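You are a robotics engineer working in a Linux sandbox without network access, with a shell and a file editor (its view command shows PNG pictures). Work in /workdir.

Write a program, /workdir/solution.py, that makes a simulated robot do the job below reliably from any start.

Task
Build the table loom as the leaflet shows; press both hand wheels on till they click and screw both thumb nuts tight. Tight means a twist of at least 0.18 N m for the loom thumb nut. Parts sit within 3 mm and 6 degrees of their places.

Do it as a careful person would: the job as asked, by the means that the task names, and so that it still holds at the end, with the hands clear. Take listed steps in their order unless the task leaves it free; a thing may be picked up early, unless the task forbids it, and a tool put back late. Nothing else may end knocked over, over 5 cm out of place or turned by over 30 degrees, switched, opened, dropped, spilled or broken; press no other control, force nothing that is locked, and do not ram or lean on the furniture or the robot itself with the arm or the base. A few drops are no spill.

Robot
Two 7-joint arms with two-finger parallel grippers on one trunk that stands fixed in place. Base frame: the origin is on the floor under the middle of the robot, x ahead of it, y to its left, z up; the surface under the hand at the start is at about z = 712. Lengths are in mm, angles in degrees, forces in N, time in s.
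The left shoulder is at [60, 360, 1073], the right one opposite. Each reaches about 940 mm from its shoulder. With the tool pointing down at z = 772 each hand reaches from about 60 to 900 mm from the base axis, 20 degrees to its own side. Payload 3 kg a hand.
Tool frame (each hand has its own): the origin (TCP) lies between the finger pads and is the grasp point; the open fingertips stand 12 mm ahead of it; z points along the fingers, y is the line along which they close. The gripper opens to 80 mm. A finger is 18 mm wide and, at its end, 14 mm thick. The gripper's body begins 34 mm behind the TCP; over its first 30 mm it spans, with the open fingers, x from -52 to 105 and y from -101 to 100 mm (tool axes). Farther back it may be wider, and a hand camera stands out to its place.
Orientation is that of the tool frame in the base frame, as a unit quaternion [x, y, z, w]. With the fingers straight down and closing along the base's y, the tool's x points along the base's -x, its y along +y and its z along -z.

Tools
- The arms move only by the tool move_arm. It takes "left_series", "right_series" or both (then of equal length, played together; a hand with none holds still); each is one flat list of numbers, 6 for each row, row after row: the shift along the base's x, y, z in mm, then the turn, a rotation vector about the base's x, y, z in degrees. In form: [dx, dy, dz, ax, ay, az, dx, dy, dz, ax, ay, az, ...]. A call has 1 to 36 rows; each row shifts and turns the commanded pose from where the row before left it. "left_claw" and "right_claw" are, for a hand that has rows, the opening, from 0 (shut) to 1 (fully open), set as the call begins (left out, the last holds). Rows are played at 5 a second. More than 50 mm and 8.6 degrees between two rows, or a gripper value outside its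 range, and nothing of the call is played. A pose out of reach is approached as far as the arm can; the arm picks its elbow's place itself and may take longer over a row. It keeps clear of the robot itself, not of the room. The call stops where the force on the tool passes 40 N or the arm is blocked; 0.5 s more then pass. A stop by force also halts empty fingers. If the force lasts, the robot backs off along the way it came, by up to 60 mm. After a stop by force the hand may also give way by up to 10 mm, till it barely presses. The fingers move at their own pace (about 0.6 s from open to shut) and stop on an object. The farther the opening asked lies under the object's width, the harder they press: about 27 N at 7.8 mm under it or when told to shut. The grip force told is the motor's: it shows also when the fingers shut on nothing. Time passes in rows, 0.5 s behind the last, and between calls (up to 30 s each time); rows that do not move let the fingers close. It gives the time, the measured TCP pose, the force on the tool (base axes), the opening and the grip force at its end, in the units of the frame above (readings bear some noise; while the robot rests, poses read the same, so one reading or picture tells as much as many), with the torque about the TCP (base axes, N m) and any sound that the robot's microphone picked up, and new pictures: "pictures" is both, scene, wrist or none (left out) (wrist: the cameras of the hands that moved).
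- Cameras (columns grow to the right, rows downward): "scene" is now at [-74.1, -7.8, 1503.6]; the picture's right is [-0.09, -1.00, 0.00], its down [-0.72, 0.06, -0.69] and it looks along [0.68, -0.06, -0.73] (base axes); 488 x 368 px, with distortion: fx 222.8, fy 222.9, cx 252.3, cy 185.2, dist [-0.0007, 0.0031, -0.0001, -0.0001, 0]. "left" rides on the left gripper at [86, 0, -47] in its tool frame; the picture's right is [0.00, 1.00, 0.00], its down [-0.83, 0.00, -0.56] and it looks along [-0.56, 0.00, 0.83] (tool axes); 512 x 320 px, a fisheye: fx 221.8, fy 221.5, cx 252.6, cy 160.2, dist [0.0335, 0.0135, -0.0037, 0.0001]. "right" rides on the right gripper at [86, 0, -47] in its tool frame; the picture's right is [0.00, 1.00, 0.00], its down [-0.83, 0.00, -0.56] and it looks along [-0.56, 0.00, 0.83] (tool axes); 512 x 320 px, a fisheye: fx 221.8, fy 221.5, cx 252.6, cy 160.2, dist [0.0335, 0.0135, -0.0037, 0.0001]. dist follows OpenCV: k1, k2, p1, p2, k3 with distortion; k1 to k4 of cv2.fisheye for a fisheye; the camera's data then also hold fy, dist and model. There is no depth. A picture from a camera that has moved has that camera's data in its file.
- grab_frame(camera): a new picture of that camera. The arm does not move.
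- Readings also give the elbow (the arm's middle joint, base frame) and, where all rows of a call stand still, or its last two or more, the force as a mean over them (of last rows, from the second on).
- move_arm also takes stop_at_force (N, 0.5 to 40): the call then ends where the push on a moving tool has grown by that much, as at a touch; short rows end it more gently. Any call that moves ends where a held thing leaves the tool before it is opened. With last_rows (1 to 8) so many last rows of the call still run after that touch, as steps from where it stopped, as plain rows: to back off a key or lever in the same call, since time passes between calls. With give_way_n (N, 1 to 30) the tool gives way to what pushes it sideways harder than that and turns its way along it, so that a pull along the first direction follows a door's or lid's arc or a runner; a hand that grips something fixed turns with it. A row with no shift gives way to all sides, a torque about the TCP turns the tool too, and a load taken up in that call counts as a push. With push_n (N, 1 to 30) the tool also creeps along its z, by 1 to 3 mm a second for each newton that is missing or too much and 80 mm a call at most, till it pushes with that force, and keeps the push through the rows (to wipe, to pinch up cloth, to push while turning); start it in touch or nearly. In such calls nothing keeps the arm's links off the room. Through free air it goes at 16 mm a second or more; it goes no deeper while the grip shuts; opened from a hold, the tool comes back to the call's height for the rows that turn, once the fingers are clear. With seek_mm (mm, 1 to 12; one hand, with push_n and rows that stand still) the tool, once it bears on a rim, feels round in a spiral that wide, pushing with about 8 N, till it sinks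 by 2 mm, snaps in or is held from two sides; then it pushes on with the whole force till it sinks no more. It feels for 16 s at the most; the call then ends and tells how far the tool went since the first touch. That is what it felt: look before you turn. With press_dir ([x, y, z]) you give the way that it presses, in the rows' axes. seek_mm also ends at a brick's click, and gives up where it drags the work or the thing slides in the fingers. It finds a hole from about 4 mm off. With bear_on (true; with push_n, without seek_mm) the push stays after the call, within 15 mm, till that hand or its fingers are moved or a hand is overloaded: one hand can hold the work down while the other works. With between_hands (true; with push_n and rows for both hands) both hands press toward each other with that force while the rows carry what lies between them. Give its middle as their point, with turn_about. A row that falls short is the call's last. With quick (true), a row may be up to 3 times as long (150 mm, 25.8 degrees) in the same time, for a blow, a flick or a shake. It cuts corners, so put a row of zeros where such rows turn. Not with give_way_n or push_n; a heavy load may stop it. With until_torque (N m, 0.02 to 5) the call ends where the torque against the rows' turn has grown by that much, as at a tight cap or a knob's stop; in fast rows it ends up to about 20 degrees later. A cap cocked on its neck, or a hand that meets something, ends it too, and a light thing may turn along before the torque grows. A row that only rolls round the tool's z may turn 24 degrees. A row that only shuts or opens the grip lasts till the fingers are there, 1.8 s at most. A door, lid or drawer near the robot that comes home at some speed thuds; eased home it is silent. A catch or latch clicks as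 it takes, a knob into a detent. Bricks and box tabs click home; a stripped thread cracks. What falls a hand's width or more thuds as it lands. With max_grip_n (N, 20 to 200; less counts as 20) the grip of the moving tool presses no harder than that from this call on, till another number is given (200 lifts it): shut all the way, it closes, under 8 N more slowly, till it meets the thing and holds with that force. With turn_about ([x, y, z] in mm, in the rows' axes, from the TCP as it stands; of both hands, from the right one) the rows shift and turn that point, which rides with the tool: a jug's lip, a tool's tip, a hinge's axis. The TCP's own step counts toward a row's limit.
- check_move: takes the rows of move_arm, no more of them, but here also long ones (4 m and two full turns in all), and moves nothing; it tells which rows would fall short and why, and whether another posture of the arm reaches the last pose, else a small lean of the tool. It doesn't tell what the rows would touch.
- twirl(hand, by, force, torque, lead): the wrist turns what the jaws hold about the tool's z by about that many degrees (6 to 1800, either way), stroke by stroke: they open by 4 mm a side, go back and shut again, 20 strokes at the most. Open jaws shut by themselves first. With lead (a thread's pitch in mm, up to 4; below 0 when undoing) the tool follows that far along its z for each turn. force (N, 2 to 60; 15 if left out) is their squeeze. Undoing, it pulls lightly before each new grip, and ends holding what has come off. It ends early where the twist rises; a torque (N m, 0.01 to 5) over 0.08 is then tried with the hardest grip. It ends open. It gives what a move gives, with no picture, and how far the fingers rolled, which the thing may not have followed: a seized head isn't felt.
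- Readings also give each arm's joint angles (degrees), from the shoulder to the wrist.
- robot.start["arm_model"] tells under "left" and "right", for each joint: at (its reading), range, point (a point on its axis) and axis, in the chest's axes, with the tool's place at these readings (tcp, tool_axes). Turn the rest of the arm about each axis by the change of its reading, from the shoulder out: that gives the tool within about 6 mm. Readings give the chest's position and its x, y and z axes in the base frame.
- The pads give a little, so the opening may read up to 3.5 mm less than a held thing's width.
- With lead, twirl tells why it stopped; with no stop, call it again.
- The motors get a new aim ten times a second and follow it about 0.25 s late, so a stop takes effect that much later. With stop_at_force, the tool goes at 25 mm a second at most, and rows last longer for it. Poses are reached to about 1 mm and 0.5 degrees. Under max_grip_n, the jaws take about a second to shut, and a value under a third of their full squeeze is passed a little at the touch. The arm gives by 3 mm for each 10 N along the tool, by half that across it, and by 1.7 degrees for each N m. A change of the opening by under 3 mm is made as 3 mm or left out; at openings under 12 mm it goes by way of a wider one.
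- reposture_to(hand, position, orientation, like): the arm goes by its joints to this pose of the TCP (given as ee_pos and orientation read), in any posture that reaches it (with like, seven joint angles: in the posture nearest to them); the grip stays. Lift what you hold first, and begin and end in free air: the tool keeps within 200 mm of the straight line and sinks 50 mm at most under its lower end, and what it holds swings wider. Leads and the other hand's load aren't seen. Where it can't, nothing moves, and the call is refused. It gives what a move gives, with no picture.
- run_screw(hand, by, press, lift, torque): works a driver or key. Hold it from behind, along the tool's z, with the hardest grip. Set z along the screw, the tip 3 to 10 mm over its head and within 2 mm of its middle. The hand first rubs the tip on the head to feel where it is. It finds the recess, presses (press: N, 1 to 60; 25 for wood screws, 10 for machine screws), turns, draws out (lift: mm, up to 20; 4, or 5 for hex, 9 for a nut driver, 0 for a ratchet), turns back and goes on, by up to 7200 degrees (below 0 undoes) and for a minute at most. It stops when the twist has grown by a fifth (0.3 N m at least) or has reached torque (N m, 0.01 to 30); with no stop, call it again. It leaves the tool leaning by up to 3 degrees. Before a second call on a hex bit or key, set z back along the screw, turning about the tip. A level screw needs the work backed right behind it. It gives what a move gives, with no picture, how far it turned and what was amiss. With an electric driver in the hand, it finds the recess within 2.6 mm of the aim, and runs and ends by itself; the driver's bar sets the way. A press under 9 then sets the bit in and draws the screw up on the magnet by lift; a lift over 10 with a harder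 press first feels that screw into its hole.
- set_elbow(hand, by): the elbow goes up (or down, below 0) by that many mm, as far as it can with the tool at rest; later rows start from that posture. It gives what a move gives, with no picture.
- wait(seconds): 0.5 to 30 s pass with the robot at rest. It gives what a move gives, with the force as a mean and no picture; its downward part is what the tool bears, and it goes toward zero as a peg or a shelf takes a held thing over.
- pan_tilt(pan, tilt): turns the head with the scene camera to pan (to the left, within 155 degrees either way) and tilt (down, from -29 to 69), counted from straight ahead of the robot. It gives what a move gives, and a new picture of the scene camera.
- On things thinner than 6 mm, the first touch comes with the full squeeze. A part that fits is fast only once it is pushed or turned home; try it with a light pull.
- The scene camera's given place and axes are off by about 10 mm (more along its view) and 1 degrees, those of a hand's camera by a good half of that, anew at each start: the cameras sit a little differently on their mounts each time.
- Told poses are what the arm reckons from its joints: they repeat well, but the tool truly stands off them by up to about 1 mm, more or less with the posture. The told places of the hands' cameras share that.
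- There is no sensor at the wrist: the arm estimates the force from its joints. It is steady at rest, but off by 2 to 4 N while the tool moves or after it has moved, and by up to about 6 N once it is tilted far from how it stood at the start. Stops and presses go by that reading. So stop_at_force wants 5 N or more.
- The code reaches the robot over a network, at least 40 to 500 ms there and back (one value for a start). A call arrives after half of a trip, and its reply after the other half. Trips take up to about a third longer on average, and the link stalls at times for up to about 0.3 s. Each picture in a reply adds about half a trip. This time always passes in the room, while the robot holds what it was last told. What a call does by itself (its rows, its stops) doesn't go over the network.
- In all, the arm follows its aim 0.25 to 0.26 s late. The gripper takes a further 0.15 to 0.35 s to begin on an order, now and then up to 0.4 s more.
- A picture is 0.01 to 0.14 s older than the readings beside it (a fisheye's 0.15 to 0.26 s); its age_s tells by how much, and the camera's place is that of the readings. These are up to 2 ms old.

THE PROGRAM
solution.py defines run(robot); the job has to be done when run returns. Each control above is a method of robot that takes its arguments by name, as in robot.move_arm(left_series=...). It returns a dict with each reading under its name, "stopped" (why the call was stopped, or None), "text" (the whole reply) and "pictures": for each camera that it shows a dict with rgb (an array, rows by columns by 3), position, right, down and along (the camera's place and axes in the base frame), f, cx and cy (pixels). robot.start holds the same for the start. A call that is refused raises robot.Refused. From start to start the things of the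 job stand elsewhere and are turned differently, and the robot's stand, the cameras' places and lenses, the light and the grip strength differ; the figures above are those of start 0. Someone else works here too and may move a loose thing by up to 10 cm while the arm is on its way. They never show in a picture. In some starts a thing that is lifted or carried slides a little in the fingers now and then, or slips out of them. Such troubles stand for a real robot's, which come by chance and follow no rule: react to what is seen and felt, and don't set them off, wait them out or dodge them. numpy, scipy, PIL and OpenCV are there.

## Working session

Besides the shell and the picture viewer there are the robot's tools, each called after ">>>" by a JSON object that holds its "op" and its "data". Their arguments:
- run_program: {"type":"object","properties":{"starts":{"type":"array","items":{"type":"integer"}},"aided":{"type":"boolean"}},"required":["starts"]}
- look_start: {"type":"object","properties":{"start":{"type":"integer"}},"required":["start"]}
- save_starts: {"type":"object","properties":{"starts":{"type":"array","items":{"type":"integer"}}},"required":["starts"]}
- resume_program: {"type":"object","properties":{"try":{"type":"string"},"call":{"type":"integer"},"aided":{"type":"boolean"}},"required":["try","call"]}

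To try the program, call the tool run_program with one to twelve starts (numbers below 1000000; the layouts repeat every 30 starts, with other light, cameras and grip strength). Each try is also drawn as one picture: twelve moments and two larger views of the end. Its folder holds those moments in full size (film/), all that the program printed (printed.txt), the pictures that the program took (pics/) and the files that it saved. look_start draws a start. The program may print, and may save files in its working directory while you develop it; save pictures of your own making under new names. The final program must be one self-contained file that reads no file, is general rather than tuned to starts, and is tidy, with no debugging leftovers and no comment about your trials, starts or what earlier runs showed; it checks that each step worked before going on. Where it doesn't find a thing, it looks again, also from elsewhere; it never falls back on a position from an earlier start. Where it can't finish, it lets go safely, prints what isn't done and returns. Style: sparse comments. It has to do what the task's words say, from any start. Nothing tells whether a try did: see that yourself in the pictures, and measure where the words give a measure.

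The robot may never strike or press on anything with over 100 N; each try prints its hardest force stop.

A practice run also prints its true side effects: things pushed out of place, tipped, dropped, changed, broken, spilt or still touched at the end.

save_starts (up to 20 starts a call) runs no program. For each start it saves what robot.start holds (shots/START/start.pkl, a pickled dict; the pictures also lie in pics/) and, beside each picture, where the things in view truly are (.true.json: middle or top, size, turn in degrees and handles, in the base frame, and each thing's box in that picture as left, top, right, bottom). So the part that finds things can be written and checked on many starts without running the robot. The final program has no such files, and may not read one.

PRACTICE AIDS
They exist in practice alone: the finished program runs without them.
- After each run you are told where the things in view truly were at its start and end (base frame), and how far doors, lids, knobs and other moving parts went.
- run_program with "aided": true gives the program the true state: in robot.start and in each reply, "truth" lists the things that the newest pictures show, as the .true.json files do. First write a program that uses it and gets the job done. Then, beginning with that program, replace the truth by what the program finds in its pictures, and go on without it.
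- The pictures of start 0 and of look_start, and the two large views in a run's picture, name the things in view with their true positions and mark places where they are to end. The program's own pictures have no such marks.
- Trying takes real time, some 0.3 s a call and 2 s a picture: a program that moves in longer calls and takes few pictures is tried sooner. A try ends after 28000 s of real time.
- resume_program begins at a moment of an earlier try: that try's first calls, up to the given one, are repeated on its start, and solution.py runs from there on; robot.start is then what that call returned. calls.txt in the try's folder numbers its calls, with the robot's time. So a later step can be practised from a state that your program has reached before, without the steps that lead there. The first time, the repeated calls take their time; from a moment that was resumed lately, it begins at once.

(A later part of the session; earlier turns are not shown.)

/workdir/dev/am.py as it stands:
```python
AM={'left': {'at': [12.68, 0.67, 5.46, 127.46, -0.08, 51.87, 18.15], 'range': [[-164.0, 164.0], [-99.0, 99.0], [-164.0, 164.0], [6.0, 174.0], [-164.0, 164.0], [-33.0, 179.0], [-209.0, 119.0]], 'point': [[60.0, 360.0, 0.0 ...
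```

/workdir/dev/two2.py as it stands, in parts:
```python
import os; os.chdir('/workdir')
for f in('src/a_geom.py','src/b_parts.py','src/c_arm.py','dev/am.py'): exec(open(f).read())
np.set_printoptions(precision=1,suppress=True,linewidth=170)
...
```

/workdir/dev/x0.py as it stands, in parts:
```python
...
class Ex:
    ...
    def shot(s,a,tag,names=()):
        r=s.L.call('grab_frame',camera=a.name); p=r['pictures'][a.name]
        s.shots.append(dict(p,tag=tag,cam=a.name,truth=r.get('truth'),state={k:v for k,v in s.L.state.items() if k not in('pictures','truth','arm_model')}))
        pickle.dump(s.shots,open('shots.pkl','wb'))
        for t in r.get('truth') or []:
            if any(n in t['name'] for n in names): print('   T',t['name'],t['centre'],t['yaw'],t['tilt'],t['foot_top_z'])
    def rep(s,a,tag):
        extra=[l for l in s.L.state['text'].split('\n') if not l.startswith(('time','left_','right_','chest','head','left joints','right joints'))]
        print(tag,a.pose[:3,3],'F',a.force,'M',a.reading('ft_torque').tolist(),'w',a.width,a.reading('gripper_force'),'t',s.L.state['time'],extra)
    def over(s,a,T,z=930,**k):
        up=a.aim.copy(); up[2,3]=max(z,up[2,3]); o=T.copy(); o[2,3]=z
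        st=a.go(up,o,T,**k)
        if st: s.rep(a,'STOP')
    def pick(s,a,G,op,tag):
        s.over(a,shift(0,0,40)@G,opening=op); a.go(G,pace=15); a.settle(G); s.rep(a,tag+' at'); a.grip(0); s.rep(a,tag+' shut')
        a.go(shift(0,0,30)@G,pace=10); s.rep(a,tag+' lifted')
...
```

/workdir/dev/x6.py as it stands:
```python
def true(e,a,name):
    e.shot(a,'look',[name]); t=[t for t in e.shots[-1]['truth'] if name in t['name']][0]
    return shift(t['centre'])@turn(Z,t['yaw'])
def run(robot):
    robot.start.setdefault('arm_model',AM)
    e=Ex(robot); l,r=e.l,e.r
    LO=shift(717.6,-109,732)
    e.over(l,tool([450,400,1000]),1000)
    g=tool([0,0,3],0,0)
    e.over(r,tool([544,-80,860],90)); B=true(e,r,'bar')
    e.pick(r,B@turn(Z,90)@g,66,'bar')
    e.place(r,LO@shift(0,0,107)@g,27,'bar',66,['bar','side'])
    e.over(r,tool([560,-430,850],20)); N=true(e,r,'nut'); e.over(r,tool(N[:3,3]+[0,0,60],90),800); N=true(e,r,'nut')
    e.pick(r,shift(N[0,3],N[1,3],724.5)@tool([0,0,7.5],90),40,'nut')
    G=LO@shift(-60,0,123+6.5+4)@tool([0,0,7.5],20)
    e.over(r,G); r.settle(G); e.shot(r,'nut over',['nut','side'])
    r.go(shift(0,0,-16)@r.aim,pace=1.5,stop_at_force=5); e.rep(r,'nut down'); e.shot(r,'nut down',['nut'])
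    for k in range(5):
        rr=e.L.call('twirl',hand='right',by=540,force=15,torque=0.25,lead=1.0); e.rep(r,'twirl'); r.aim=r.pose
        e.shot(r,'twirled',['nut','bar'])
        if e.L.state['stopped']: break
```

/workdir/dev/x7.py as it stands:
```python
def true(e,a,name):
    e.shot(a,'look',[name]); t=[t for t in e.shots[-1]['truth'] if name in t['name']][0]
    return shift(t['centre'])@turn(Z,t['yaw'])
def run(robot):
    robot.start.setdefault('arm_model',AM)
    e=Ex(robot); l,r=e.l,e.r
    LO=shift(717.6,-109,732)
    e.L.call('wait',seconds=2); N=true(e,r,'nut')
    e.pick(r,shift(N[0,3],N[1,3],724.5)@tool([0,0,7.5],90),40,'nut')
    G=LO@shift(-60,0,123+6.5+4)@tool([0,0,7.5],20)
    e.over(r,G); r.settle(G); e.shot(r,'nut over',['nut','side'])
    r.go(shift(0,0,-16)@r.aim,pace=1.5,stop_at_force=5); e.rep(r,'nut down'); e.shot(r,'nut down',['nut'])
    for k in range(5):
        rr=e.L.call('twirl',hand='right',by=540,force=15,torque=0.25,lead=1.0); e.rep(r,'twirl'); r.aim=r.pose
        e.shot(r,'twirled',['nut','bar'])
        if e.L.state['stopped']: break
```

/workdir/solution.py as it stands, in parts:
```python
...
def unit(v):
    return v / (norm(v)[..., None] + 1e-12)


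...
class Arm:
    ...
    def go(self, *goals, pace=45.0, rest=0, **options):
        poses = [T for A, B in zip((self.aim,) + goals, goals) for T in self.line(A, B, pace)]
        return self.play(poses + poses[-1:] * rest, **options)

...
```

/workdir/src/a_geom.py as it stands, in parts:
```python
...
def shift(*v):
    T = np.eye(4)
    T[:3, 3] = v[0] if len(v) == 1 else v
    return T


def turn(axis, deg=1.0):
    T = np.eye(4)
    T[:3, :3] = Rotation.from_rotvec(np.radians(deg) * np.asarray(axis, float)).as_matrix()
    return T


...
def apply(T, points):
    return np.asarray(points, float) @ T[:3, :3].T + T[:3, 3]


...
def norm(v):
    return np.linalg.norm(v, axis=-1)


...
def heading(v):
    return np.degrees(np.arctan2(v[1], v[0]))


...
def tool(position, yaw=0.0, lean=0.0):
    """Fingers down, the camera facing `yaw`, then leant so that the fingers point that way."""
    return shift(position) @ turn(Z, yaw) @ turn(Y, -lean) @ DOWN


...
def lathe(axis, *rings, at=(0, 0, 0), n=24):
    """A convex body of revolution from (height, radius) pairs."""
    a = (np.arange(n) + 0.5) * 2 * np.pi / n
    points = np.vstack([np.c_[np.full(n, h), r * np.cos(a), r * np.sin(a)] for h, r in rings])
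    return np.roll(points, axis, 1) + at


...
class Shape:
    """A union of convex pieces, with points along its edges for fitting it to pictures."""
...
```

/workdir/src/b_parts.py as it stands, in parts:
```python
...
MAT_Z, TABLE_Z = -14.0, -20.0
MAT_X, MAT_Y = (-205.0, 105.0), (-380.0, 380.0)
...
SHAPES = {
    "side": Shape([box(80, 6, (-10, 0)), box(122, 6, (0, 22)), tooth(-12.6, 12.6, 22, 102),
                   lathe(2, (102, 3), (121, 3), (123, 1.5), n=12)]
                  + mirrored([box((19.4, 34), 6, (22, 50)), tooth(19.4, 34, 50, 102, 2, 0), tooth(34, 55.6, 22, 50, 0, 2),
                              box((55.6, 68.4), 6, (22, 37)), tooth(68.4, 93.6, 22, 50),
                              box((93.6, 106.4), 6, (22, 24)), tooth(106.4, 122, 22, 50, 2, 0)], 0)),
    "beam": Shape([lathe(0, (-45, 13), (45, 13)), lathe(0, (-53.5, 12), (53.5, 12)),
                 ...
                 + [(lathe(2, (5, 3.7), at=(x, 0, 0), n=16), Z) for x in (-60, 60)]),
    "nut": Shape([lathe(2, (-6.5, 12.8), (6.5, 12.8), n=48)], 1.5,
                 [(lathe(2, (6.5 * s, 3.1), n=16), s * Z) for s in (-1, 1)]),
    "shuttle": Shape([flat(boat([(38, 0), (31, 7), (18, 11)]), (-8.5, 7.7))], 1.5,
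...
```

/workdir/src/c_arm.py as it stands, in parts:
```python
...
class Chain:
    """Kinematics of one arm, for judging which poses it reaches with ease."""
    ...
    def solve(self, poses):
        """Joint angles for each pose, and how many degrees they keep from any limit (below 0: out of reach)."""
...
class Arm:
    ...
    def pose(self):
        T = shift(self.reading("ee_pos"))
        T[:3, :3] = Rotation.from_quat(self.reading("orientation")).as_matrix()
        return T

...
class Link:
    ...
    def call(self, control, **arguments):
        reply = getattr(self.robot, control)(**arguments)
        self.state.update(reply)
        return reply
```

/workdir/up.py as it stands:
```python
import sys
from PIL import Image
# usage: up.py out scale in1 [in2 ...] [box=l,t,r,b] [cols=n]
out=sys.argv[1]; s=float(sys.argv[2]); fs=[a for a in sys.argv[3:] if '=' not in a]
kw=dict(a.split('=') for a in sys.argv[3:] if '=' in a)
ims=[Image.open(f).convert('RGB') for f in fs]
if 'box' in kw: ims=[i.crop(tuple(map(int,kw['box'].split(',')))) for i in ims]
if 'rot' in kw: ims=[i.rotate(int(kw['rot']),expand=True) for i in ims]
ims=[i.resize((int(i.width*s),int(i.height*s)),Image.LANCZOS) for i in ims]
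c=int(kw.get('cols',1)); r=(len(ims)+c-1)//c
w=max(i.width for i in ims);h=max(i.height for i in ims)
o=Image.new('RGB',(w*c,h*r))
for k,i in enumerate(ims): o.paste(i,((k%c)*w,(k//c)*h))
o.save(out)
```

View /workdir/tmp/a.png

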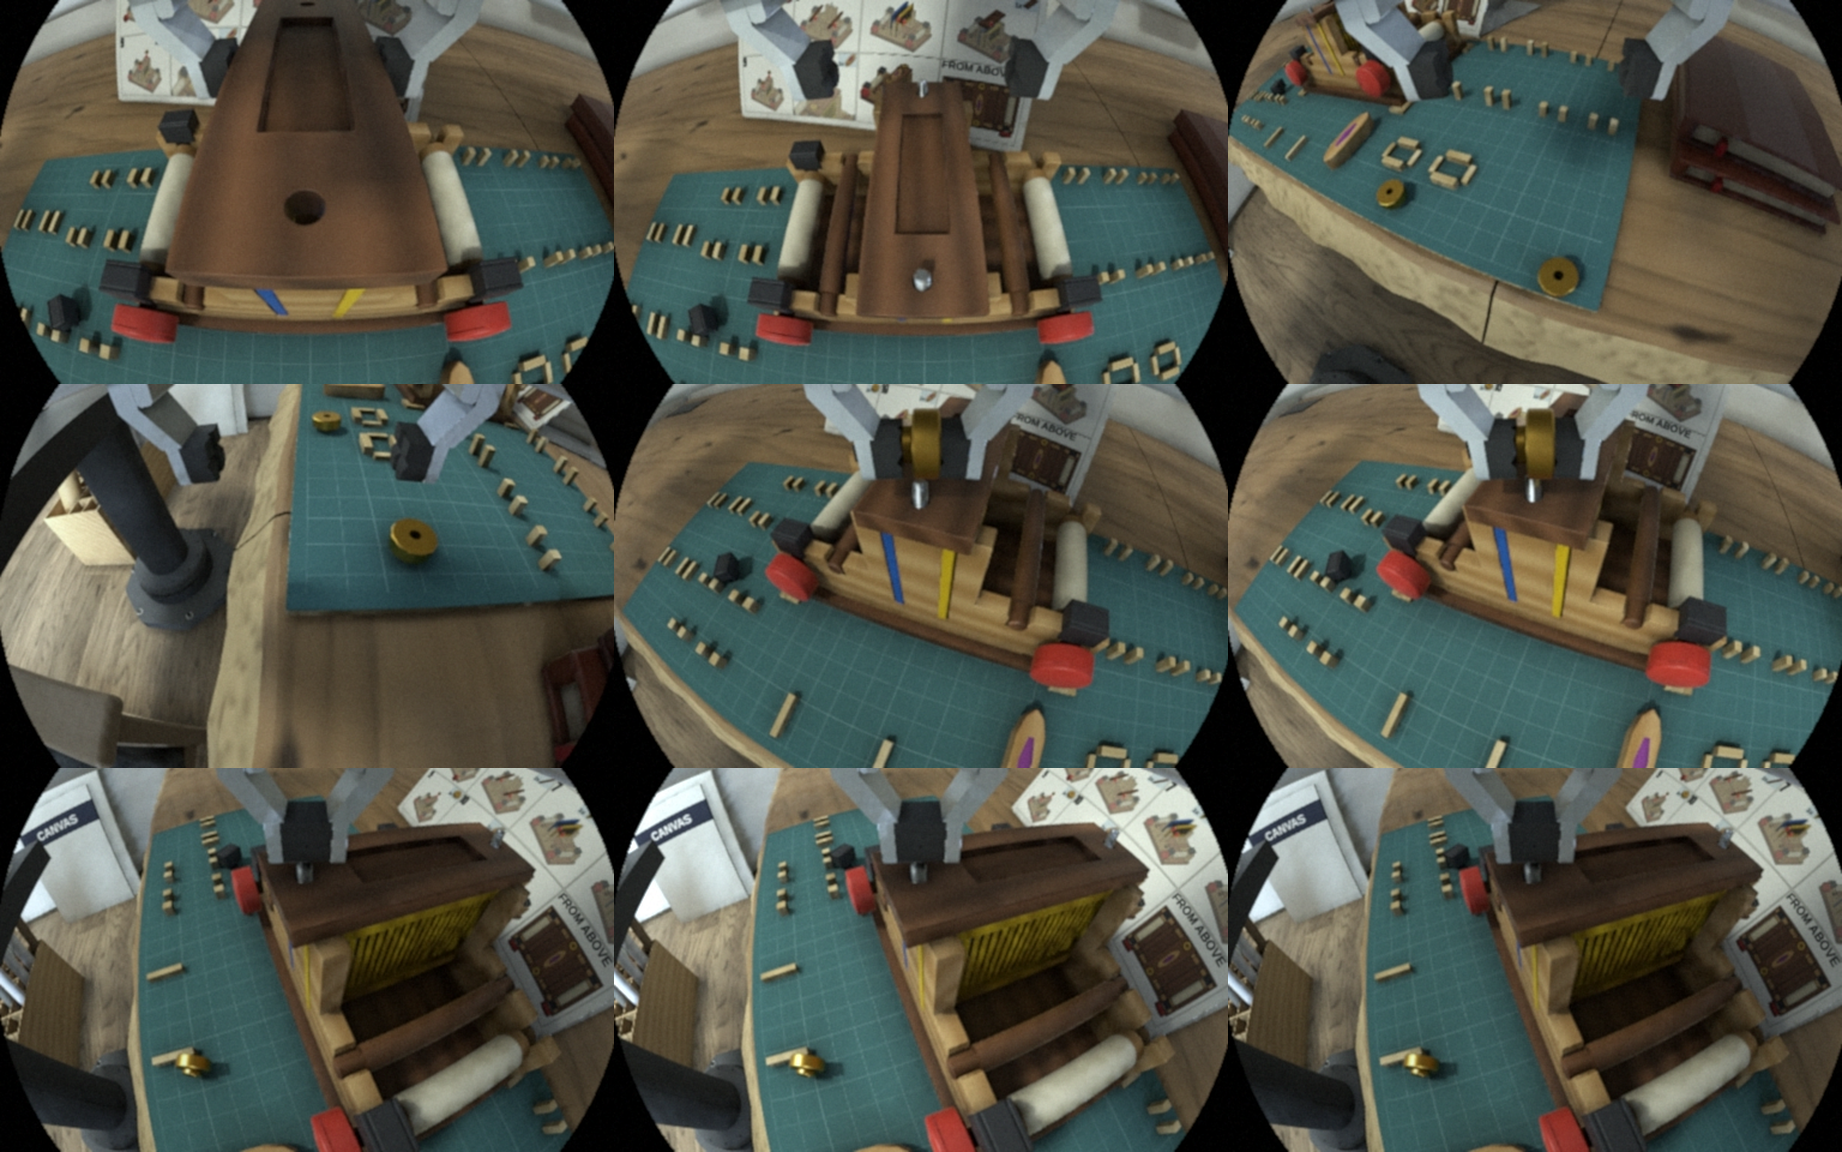

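```bash
cd /workdir; ls runs/012_start22/pics/*.png; grep -n grab runs/012_start22/calls.txt | tail -11 | head -5; P=($(ls runs/012_start22/pics/*.png)); python3 up.py tmp/a.png 6 ${P[6]} box=200,200,310,310 rot=180;  python3 up.py tmp/b.png 12 ${P[8]} box=325,48,380,103 rot=180; python3 up.py tmp/c.png 1 tmp/a.png tmp/b.png
python3 - <<'E'
s=open('dev/x6.py').read()
a=s.index("    e.over(l,"); b=s.index("    e.pick(r,shift(N")
s=s[:a]+"    e.L.call('wait',seconds=2); N=true(e,r,'nut')\n"+s[b:]
open('dev/x7.py','w').write(s)
E
cat src/a_geom.py src/c_arm.py dev/am.py dev/x0.py dev/x7.py > solution.py
```

```text
runs/012_start22/pics/356_left.png
runs/012_start22/pics/359_right.png
runs/012_start22/pics/374_right.png
runs/012_start22/pics/378_right.png
runs/012_start22/pics/380_right.png
runs/012_start22/pics/382_right.png
runs/012_start22/pics/397_right.png
runs/012_start22/pics/399_right.png
runs/012_start22/pics/402_right.png
runs/012_start22/pics/404_right.png
runs/012_start22/pics/406_right.png
runs/012_start22/pics/408_right.png
runs/012_start22/pics/410_right.png
324:324 487.0 s grab_frame
328:328 493.2 s grab_frame
330:330 496.6 s grab_frame
332:332 500.0 s grab_frame
346:346 519.6 s grab_frame
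```

View /workdir/tmp/c.png

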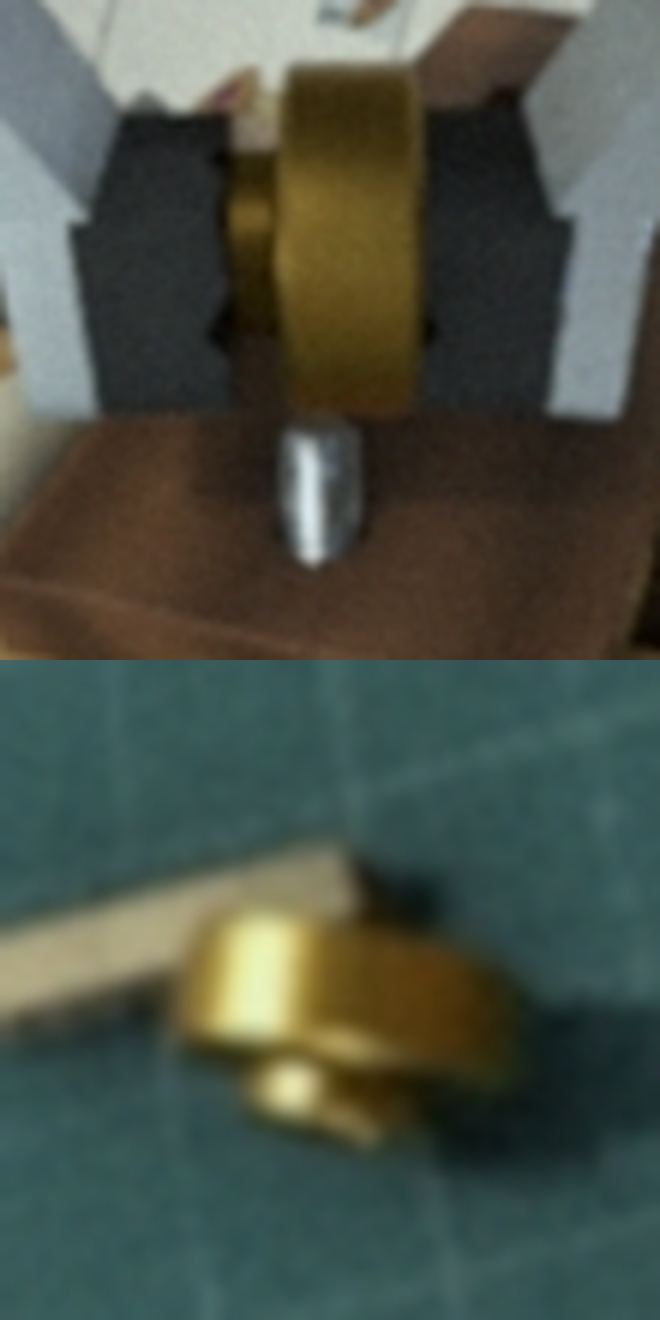

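>>> {"op": "resume_program", "data": {"try": "012_start22", "call": 332, "aided": true}}

```text
start 22: the program ran to its end; ended at 706 s after 25 calls; force stops 0; side effects: none; picture: runs/013_start22/film.png
truly, at the start (base frame, mm): loom side middle [665.0, 235.0, 784.0], turned 0.0 degrees; loom side middle [665.0, 175.0, 784.0], turned 0.0 degrees; loom beam middle [727.0, -285.0, 731.0], turned -90.0 degrees; loom rod middle [735.0, -405.0, 726.0], turned -90.0 degrees; blue heddle middle [740.0, 115.0, 757.0], turned -90.0 degrees; loom beam middle [727.0, -345.0, 731.0], turned -90.0 degrees; loom rod middle [735.0, -455.0, 726.0], turned -90.0 degrees; yellow heddle middle [740.0, 60.0, 757.0], turned -90.0 degrees; bearing key middle [514.0, 191.0, 731.0], turned 138.0 degrees; bearing key middle [511.0, 139.0, 731.0], turned -61.0 degrees; bearing key middle [606.0, -14.0, 731.0], turned -21.0 degrees; bearing key middle [630.0, 95.0, 731.0], turned -146.0 degrees; loom top bar middle [543.0, -80.0, 731.0], turned 0.0 degrees; loom shuttle middle [575.0, -210.0, 726.0], turned -90.0 degrees; loom hand wheel middle [580.0, -284.0, 738.0], turned -90.0 degrees; loom thumb nut middle [523.0, -458.0, 724.0], turned 155.0 degrees
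truly, at the end (base frame, mm): loom side middle [658.0, -109.0, 788.0], turned -90.0 degrees; loom side middle [777.0, -109.0, 788.0], turned 90.0 degrees; loom beam middle [711.0, -9.0, 762.0], turned -90.0 degrees; loom rod middle [718.0, -47.0, 774.0], turned -90.0 degrees; blue heddle middle [718.0, -93.0, 791.0], turned -90.0 degrees; loom beam middle [710.0, -209.0, 762.0], turned -90.0 degrees; loom rod middle [717.0, -171.0, 774.0], turned -90.0 degrees; yellow heddle middle [718.0, -125.0, 791.0], turned -90.0 degrees; bearing key middle [658.0, -9.0, 783.0], turned 90.0 degrees; bearing key middle [777.0, -9.0, 783.0], turned -90.0 degrees; bearing key middle [658.0, -209.0, 783.0], turned 90.0 degrees; bearing key middle [631.0, 97.0, 731.0], turned -146.0 degrees; loom top bar middle [718.0, -109.0, 839.0], turned -90.0 degrees; loom shuttle middle [577.0, -208.0, 726.0], turned -90.0 degrees; loom hand wheel middle [636.0, -209.0, 762.0], turned -90.0 degrees; loom thumb nut middle [658.0, -109.0, 850.0], turned 77.0 degrees
 -450.   732.6] F [-0.2  0.7  2.2] M [-0.18, -0.03, -0.07] w 40.2 0.1 t 511.6 ['stops so far: 2, the hardest at 54 N']
nut shut [ 619.2 -449.9  732.4] F [-0.6  0.9  1.6] M [-0.18, -0.07, -0.08] w 23.5 42.4 t 513.0 ['stops so far: 2, the hardest at 54 N']
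nut lifted [ 619.3 -450.   762.3] F [ 0.2 -0.2  0.5] M [-0.09, -0.01, -0.23] w 23.5 43.2 t 514.6 ['stops so far: 2, the hardest at 54 N']
   T loom side [658.0, -109.0, 788.0] -90.0 0 [722.0, 855.0]
   T loom side [777.0, -109.0, 788.0] 90.0 0 [722.0, 855.0]
   T loom thumb nut [658.0, -109.0, 865.0] 88.0 0 [858.0, 872.0]
nut down [ 657.8 -108.6  864.5] F [-0.1  0.1  1.8] M [-0.17, -0.07, -0.04] w 23.5 42.4 t 522.3 ['stops so far: 2, the hardest at 54 N', "stopped in row 9 (right hand): the force on the tool changed by as much as was asked; the commanded pose now lies on the row's line, as far along as the tool got"]
   T loom thumb nut [658.0, -109.0, 856.0] 88.0 0 [850.0, 863.0]
twirl [ 657.5 -108.9  862.5] F [0.  0.2 2.4] M [-0.15, 0.0, -0.13] w 37.7 0.0 t 564.1 ['stops so far: 2, the hardest at 54 N', 'fingers rolled: 540.0', 'strokes: 5']
   T loom top bar [717.0, -109.0, 839.0] -90.0 0 [834.0, 844.0]
   T loom thumb nut [658.0, -109.0, 855.0] -93.0 0 [848.0, 861.0]
twirl [ 657.5 -108.6  861.3] F [0.3 1.9 1.6] M [-0.33, 0.05, -0.11] w 37.7 0.0 t 606.2 ['stops so far: 2, the hardest at 54 N', 'fingers rolled: 540.0', 'strokes: 5']
   T loom top bar [717.0, -109.0, 839.0] -90.0 0 [834.0, 844.0]
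   T loom thumb nut [658.0, -109.0, 853.0] 86.0 0 [847.0, 860.0]
twirl [ 656.4 -108.4  860.2] F [-0.8  0.8  0.5] M [-0.23, -0.06, -0.04] w 37.7 0.0 t 648.7 ['stops so far: 2, the hardest at 54 N', 'fingers rolled: 540.0', 'strokes: 5']
   T loom top bar [717.0, -109.0, 839.0] -90.0 0 [834.0, 844.0]
   T loom thumb nut [658.0, -109.0, 852.0] -95.0 0 [845.0, 858.0]
twirl [ 657.2 -108.2  858.8] F [-0.1  1.3  1.6] M [-0.22, -0.07, -0.17] w 37.7 0.1 t 691.5 ['stops so far: 2, the hardest at 54 N', 'fingers rolled: 540.0', 'strokes: 5']
   T loom top bar [718.0, -109.0, 839.0] -90.0 0 [834.0, 844.0]
   T loom thumb nut [658.0, -109.0, 850.0] 86.0 0 [844.0, 857.0]
twirl [ 657.1 -108.4  858.8] F [-0.6  1.3  2.3] M [-0.24, -0.14, -0.18] w 37.7 0.1 t 705.3 ['stops so far: 2, the hardest at 54 N', 'fingers rolled: 2.0', 'strokes: 2', 'stopped: the twist at the wrist rose to the torque asked for']
   T loom top bar [718.0, -109.0, 839.0] -90.0 0 [834.0, 844.0]
   T loom thumb nut [658.0, -109.0, 850.0] 77.0 0 [844.0, 857.0]
```

```bash
cd /workdir; cat runs/013_start22/printed.txt | cut -c1-420 | head -70; python3 up.py tmp/a.png 2 $(ls runs/013_start22/pics/*.png | tail -n +3| head -6) cols=3 rot=180 box=130,140,380,320
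```

```text
   T loom thumb nut [619.0, -450.0, 724.0] 153.0 0 [718.0, 731.0]
nut at [ 619.4 -450.   732.6] F [-0.2  0.7  2.2] M [-0.18, -0.03, -0.07] w 40.2 0.1 t 511.6 ['stops so far: 2, the hardest at 54 N']
nut shut [ 619.2 -449.9  732.4] F [-0.6  0.9  1.6] M [-0.18, -0.07, -0.08] w 23.5 42.4 t 513.0 ['stops so far: 2, the hardest at 54 N']
nut lifted [ 619.3 -450.   762.3] F [ 0.2 -0.2  0.5] M [-0.09, -0.01, -0.23] w 23.5 43.2 t 514.6 ['stops so far: 2, the hardest at 54 N']
   T loom side [658.0, -109.0, 788.0] -90.0 0 [722.0, 855.0]
   T loom side [777.0, -109.0, 788.0] 90.0 0 [722.0, 855.0]
   T loom thumb nut [658.0, -109.0, 865.0] 88.0 0 [858.0, 872.0]
nut down [ 657.8 -108.6  864.5] F [-0.1  0.1  1.8] M [-0.17, -0.07, -0.04] w 23.5 42.4 t 522.3 ['stops so far: 2, the hardest at 54 N', "stopped in row 9 (right hand): the force on the tool changed by as much as was asked; the commanded pose now lies on the row's line, as far along as the tool got"]
   T loom thumb nut [658.0, -109.0, 856.0] 88.0 0 [850.0, 863.0]
twirl [ 657.5 -108.9  862.5] F [0.  0.2 2.4] M [-0.15, 0.0, -0.13] w 37.7 0.0 t 564.1 ['stops so far: 2, the hardest at 54 N', 'fingers rolled: 540.0', 'strokes: 5']
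   T loom top bar [717.0, -109.0, 839.0] -90.0 0 [834.0, 844.0]
   T loom thumb nut [658.0, -109.0, 855.0] -93.0 0 [848.0, 861.0]
twirl [ 657.5 -108.6  861.3] F [0.3 1.9 1.6] M [-0.33, 0.05, -0.11] w 37.7 0.0 t 606.2 ['stops so far: 2, the hardest at 54 N', 'fingers rolled: 540.0', 'strokes: 5']
   T loom top bar [717.0, -109.0, 839.0] -90.0 0 [834.0, 844.0]
   T loom thumb nut [658.0, -109.0, 853.0] 86.0 0 [847.0, 860.0]
twirl [ 656.4 -108.4  860.2] F [-0.8  0.8  0.5] M [-0.23, -0.06, -0.04] w 37.7 0.0 t 648.7 ['stops so far: 2, the hardest at 54 N', 'fingers rolled: 540.0', 'strokes: 5']
   T loom top bar [717.0, -109.0, 839.0] -90.0 0 [834.0, 844.0]
   T loom thumb nut [658.0, -109.0, 852.0] -95.0 0 [845.0, 858.0]
twirl [ 657.2 -108.2  858.8] F [-0.1  1.3  1.6] M [-0.22, -0.07, -0.17] w 37.7 0.1 t 691.5 ['stops so far: 2, the hardest at 54 N', 'fingers rolled: 540.0', 'strokes: 5']
   T loom top bar [718.0, -109.0, 839.0] -90.0 0 [834.0, 844.0]
   T loom thumb nut [658.0, -109.0, 850.0] 86.0 0 [844.0, 857.0]
twirl [ 657.1 -108.4  858.8] F [-0.6  1.3  2.3] M [-0.24, -0.14, -0.18] w 37.7 0.1 t 705.3 ['stops so far: 2, the hardest at 54 N', 'fingers rolled: 2.0', 'strokes: 2', 'stopped: the twist at the wrist rose to the torque asked for']
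   T loom top bar [718.0, -109.0, 839.0] -90.0 0 [834.0, 844.0]
   T loom thumb nut [658.0, -109.0, 850.0] 77.0 0 [844.0, 857.0]
```

View /workdir/tmp/a.png

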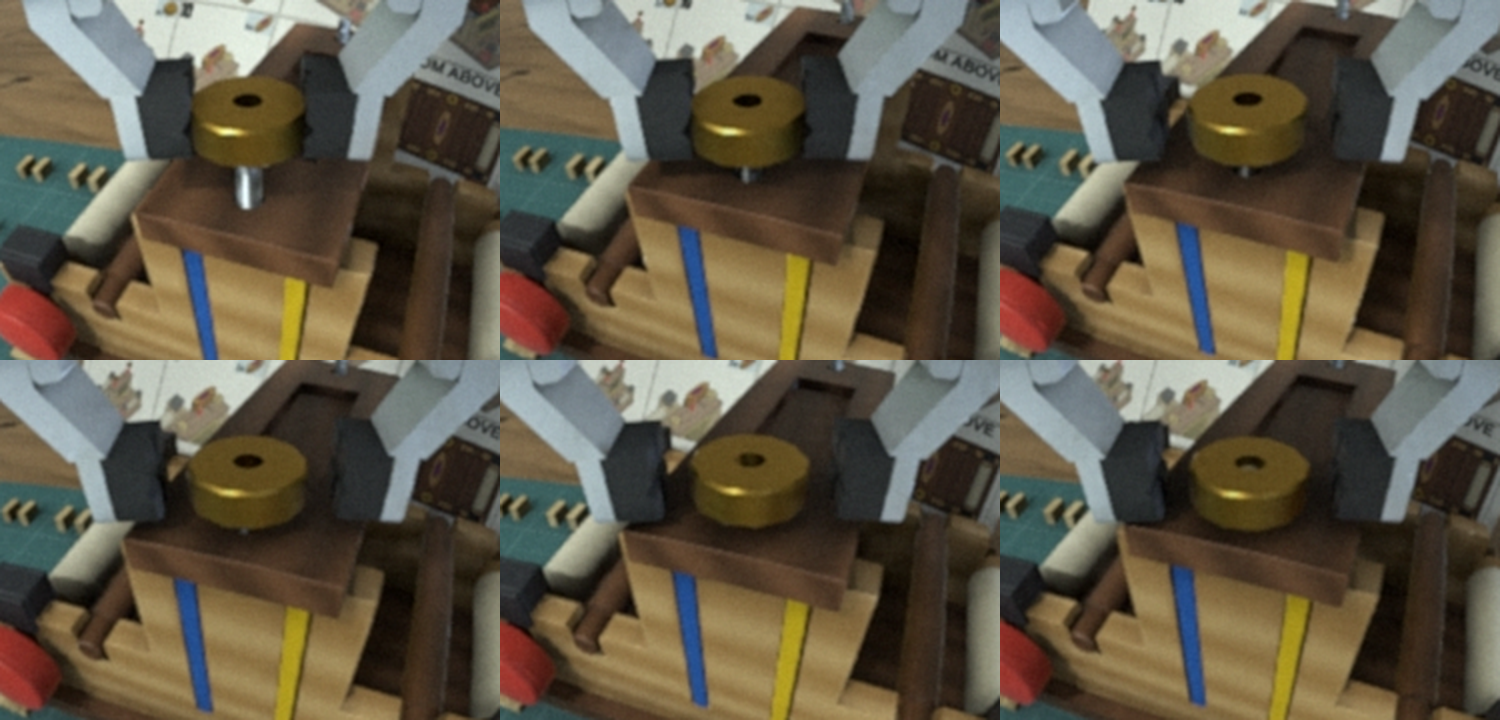

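```bash
cd /workdir; python3 - <<'E'
s=open('src/b_parts.py').read()
s=s.replace('''    "nut": Shape([lathe(2, (-6.5, 12.8), (6.5, 12.8), n=48)], 1.5,
                 [(lathe(2, (6.5 * s, 3.1), n=16), s * Z) for s in (-1, 1)]),''','''    "nut": Shape([lathe(2, (-2.5, 12.2), (6.5, 12.2), n=48), lathe(2, (-6.5, 6.5), (-2.5, 6.5))], 1.5,
                 [(lathe(2, (6.5 * s, 3.2), n=16), s * Z) for s in (-1, 1)]),''')
s=s.replace("(0, 22)","(0, 20)").replace(", 22, 102",", 20, 102").replace("(22, 50)","(20, 50)").replace(", 22, 50",", 20, 50").replace("(22, 37)","(20, 36)").replace("(22, 24)","(20, 24)")
open('src/b_parts.py','w').write(s)
E
cat > src/d_view.py <<'E'

# ---------------------------------------------------------------- pictures

class View:
    """A picture with its camera. `offset` corrects the camera's told place on its mount."""

    def __init__(self, picture, offset=np.eye(4), fingers=()):
        self.image = np.asarray(picture["rgb"], np.float32)
        self.told = shift(picture["position"])
        self.told[:3, :3] = Rotation.from_matrix(np.array([picture[k] for k in ("right", "down", "along")]).T).as_matrix()
        self.pose = self.told @ offset
        self.focal = np.array([picture["f"], picture.get("fy", picture["f"])])
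        self.centre = np.array([picture["cx"], picture["cy"]])
        self.fisheye = np.r_[picture["dist"][::-1], 1] if "fisheye" in str(picture.get("model")) else None
        self.fingers = list(fingers)

    @property
    def eye(self):
        return self.pose[:3, 3]

    def project(self, points):
        q = (points - self.eye) @ self.pose[:3, :3]
        r = np.hypot(q[..., 0], q[..., 1]) + 1e-9
        t = np.arctan2(r, q[..., 2])
        d = np.tan(np.minimum(t, 1.4)) if self.fisheye is None else t * np.polyval(self.fisheye, np.minimum(t * t, 2.5))
        return q[..., :2] * (d / r)[..., None] * self.focal + self.centre

    def rays(self, pixels):
        """Directions, in the camera's frame, of a hand camera's pixels."""
        m = (pixels - self.centre) / self.focal
        t = d = norm(m) + 1e-9
        for _ in range(8):
            t = d / np.polyval(self.fisheye, t * t)
        return np.concatenate([m * (np.sin(t) / d)[..., None], np.cos(t)[..., None]], -1)

    def frames(self, pixels, rim=3):
        inside = ((pixels > rim) & (pixels < np.array(self.image.shape[1::-1]) - 1 - rim)).all(-1)
        return inside if self.fisheye is None else inside & (norm(pixels - self.centre) < 250 - rim)


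def sample(image, pixels, how=cv2.INTER_LINEAR):
    return cv2.remap(image, pixels.astype(np.float32), None, how, borderMode=cv2.BORDER_REPLICATE)


def tints(image):
    """Per pixel the logarithms of green over red, of blue over green and of brightness."""
    r, g, b = np.moveaxis(np.log(cv2.GaussianBlur(image, (0, 0), 0.8) + 4), 2, 0)
    return np.dstack([g - r, b - g, (r + g + b) / 3])


def lattice(xs, ys, z):
    return np.stack(np.broadcast_arrays(xs[:, None], ys[None, :], z), -1).astype(float)


def find_mat(views, table_z):
    """The kit's rough frame from the green mat with the brown base on it, and how well that fits (0 to 1)."""
    cell = 6.0
    floor = lattice(np.arange(-200, 1500, cell), np.arange(-1100, 1100, cell), table_z + MAT_Z - TABLE_Z)
    green, brown = np.zeros((2,) + floor.shape[:2], bool)
    for view in views:
        pixels = view.project(floor)
        u, v, _ = np.moveaxis(sample(tints(view.image), pixels), 2, 0)
        green |= view.frames(pixels) & (u > 0.2) & (u - v > 0.2) & (v > -0.35)
        brown |= view.frames(pixels) & (u < -0.1)
    evidence = np.where(green, 1, -1.0 * brown).astype(np.float32)
    around = np.arange(-480, 481, cell)
    best = []
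    for yaw in range(-60, 61, 2):
        x, y, _ = np.moveaxis(apply(turn(Z, -yaw), lattice(around, around, 0)), 2, 0)
        out = np.maximum(np.maximum(MAT_X[0] - x, x - MAT_X[1]), np.abs(y) - MAT_Y[1])
        pattern = np.where((out < 0) & ((np.abs(x) > 75) | (np.abs(y) > 125)), 1, -1.0 * (out < 40)).astype(np.float32)
        score = cv2.matchTemplate(evidence, pattern, cv2.TM_CCORR) / np.abs(pattern).sum()
        i, j = np.array(np.unravel_index(score.argmax(), score.shape)) + len(around) // 2
        best.append((score.max(), yaw, i, j))
    score, yaw, i, j = max(best)
    return shift(floor[i, j] - MAT_Z * Z) @ turn(Z, yaw), score


EYE = np.array([86.0, 0.0, -47.0])
GAZE = 28.0


def facing(target, yaw, tilt, distance):
    """The tool pose whose camera sees the target clear of the fingers, `tilt` off the vertical."""
    T = tool(target, yaw, tilt - GAZE)
    return T @ shift(-EYE - distance * apply(turn(Y, -GAZE), Z))
E
cat > dev/ld.py <<'E'
import os,glob,pickle,time,sys; os.chdir('/workdir')
for f in sorted(glob.glob('src/*.py'))+['dev/am.py']: exec(compile(open(f).read(),f,'exec'))
np.set_printoptions(precision=2,suppress=True,linewidth=170)
def save(n,im): cv2.imwrite(n,np.ascontiguousarray(im[...,::-1]))
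def tile(ims,cols):
    w=max(i.shape[1] for i in ims);h=max(i.shape[0] for i in ims); r=(len(ims)+cols-1)//cols
    o=np.zeros((h*r,w*cols,3),np.uint8)
    for k,i in enumerate(ims): o[(k//cols)*h:(k//cols)*h+i.shape[0],(k%cols)*w:(k%cols)*w+i.shape[1]]=i
    return o
E
cat > dev/t4.py <<'E'
exec(open('/workdir/dev/ld.py').read())
for s in range(30):
    st=pickle.load(open(f'shots/{s}/start.pkl','rb')); t=time.time()
    K,sc=find_mat([View(p) for p in st['pictures'].values()],712)
    print(s,K[:3,3],round(heading(K[:3,0])),round(sc,2),round(time.time()-t,2),st['left_ee_pos'],st['right_ee_pos'])
print({k:(v if k!='rgb' else v.shape) for k,v in st['pictures']['left'].items()}, st['pictures']['scene'].get('model'), list(st))
SURVEY=[(-60,340,0,15),(-60,270,-70,30),(-50,250,65,30),(50,190,10,25),(-90,90,0,10),(70,40,-30,32),(0,20,-90,30),(-130,110,-150,28)]
for off in(0,-100):
  for n,s in(('left',1),('right',-1)):
    c=Chain(AM[n],shift(0,0,1073)); P=[shift(715,-110+off,732)@facing([x,s*y,0],s*yaw,t,245) for x,y,yaw,t in SURVEY]
    print(n,c.solve(P)[1],[p[:3,3].round().tolist() for p in P])
E
python3 dev/t4.py
```

```text
0 [ 718. -116.  732.] 0 0.61 0.26 [514.9, 208.8, 997.9] [641.3, -236.5, 1028.8]
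1 [ 712. -116.  732.] -2 0.54 0.25 [531.8, 184.7, 960.7] [519.0, -165.9, 1003.5]
2 [ 712. -104.  732.] 0 0.66 0.26 [562.9, 239.4, 1025.0] [580.7, -233.5, 1055.0]
3 [ 718. -116.  732.] 0 0.63 0.22 [508.7, 158.8, 956.7] [587.5, -252.5, 1048.3]
4 [ 718. -224.  732.] 0 0.62 0.24 [481.6, 56.8, 988.0] [533.5, -317.9, 999.4]
5 [ 718. -110.  732.] 0 0.56 0.3 [544.2, 196.0, 956.7] [593.8, -228.2, 1056.6]
6 [ 712. -110.  732.] 0 0.65 0.22 [527.5, 213.9, 1053.8] [553.5, -276.2, 1019.3]
7 [ 718. -116.  732.] 0 0.52 0.21 [493.7, 185.3, 1056.5] [511.7, -178.6, 968.3]
8 [ 718. -110.  732.] 0 0.62 0.2 [495.1, 213.7, 1044.5] [498.0, -247.5, 1043.5]
9 [ 712. -116.  732.] 0 0.55 0.2 [605.9, 304.5, 981.4] [469.3, -241.9, 1010.7]
10 [ 718. -122.  732.] 0 0.62 0.24 [505.4, 227.9, 978.6] [544.5, -241.2, 1021.3]
11 [ 712. -116.  732.] 0 0.62 0.28 [569.8, 185.6, 987.4] [484.8, -248.2, 1040.9]
12 [ 718. -104.  732.] 0 0.69 0.22 [489.7, 181.0, 980.2] [512.6, -223.0, 1019.6]
13 [ 712. -212.  732.] 0 0.53 0.21 [650.7, 170.9, 961.1] [429.8, -329.7, 959.9]
14 [ 712. -110.  732.] 0 0.57 0.22 [535.6, 226.9, 971.7] [584.8, -252.5, 1061.1]
15 [712. -98. 732.] 0 0.58 0.22 [564.0, 296.0, 1020.0] [598.4, -238.8, 979.4]
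16 [ 712. -110.  732.] 0 0.61 0.22 [559.7, 278.7, 1040.1] [632.6, -262.0, 1013.5]
17 [ 712. -116.  732.] 0 0.62 0.21 [613.2, 282.6, 1017.3] [489.8, -211.3, 966.1]
18 [ 718. -110.  732.] 0 0.58 0.2 [549.0, 161.7, 997.5] [622.3, -240.0, 1012.8]
19 [ 718. -116.  732.] 0 0.59 0.22 [545.3, 158.3, 1003.6] [512.6, -234.9, 1059.1]
20 [ 718. -116.  732.] 0 0.5 0.24 [509.5, 225.8, 1027.5] [454.6, -292.5, 1021.6]
21 [ 718. -212.  732.] 2 0.55 0.22 [581.7, 121.4, 993.3] [311.6, -696.1, 961.3]
22 [ 718. -116.  732.] 0 0.69 0.2 [561.1, 196.0, 1008.8] [515.0, -251.0, 1058.4]
23 [ 712. -170.  732.] 0 0.62 0.21 [669.4, 200.6, 992.6] [534.8, -235.8, 993.7]
24 [ 718. -110.  732.] 0 0.62 0.26 [656.7, 204.1, 992.6] [494.5, -265.6, 1059.5]
25 [ 712. -110.  732.] 0 0.63 0.19 [618.3, 305.7, 1024.5] [538.0, -202.1, 968.4]
26 [ 718. -110.  732.] 0 0.65 0.2 [667.5, 190.6, 966.5] [533.3, -233.5, 993.6]
27 [ 712. -122.  732.] 0 0.58 0.25 [580.9, 298.8, 1020.6] [642.2, -230.7, 1041.3]
28 [ 718. -110.  732.] 0 0.54 0.2 [517.8, 279.8, 1046.3] [565.0, -202.6, 999.1]
29 [ 718. -104.  732.] 0 0.68 0.21 [604.7, 236.3, 1059.9] [563.8, -278.9, 993.7]
{'position': array([ 518.3,  236.4, 1108.1]), 'right': array([ 0.,  1., -0.]), 'down': array([ 0.83, -0.  ,  0.56]), 'along': array([ 0.56, -0.  , -0.83]), 'f': 221.8, 'cx': 252.6, 'cy': 160.2, 'fy': 221.5, 'dist': array([ 0.03,  0.01, -0.  ,  0.  ]), 'model': 'fisheye', 'age_s': 0.203, 'rgb': (320, 512, 3)} radial ['stopped', 'text', 'time', 'left_ee_pos', 'left_orientation', 'left_wrist_force', 'left_ft_torque', 'left_width', 'left_gripper_force', 'left_joint angles', 'left_elbow', 'right_ee_pos', 'right_orientation', 'right_wrist_force', 'right_ft_torque', 'right_width', 'right_gripper_force', 'right_joint angles', 'right_elbow', 'chest position', 'chest axes',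 'head pan, tilt', 'pictures', 'arm_model']
left [36.22 44.35 29.1  22.59 20.58 13.08 17.88 38.6 ] [[665.0, 230.0, 904.0], [643.0, 193.0, 900.0], [650.0, 108.0, 900.0], [745.0, 77.0, 903.0], [650.0, -20.0, 902.0], [750.0, -50.0, 899.0], [715.0, -55.0, 900.0], [610.0, 15.0, 901.0]]
right [37.12 46.46 45.93 31.73 34.75 31.42 34.34 48.56] [[665.0, -450.0, 904.0], [643.0, -413.0, 900.0], [650.0, -328.0, 900.0], [745.0, -297.0, 903.0], [650.0, -200.0, 902.0], [750.0, -170.0, 899.0], [715.0, -165.0, 900.0], [610.0, -235.0, 901.0]]
left [32.48 40.3  21.73 10.59 -1.   -1.   -1.   30.35] [[665.0, 130.0, 904.0], [643.0, 93.0, 900.0], [650.0, 8.0, 900.0], [745.0, -23.0, 903.0], [650.0, -120.0, 902.0], [750.0, -150.0, 899.0], [715.0, -155.0, 900.0], [610.0, -85.0, 901.0]]
right [34.27 44.37 45.7  31.98 36.98 34.25 37.15 47.01] [[665.0, -550.0, 904.0], [643.0, -513.0, 900.0], [650.0, -428.0, 900.0], [745.0, -397.0, 903.0], [650.0, -300.0, 902.0], [750.0, -270.0, 899.0], [715.0, -265.0, 900.0], [610.0, -335.0, 901.0]]
```

```bash
cd /workdir; cat > dev/x8.py <<'E'
SURVEY=[(-60,340,0,12,250),(-60,230,-75,52,265),(-70,270,60,45,265),(50,190,10,25,245),(-100,90,0,10,225),(70,40,-20,50,270),(20,20,-90,28,225),(-130,110,-150,30,245)]
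def run(robot):
    e=Ex(robot); l,r=e.l,e.r
    K,sc=find_mat([View(p) for p in robot.start['pictures'].values()],712)
    e.shots.append(dict(tag='kit',K=K,cam=None,start={k:v for k,v in robot.start.items()}))
    r.go(tool([420,-540,1000]))
    for a,s in((l,1),(r,-1)):
        for x,y,yaw,t,d in SURVEY:
            T=K@facing([x,s*y,0],s*yaw,t,d); back=unit((a.chain.point[0]-T[:3,3])*[1,1,0])
            C=[shift(back*k)@T for k in range(0,200,20)]; m=a.chain.solve(C)[1]; T=C[int(np.argmax(m>5))]
            a.go(T,rest=2); e.rep(a,'s'); e.shot(a,'survey')
        a.go(tool([420,s*540,1000]))
E
cat src/*.py dev/x0.py dev/x8.py > solution.py
```

```text
(no output)
```

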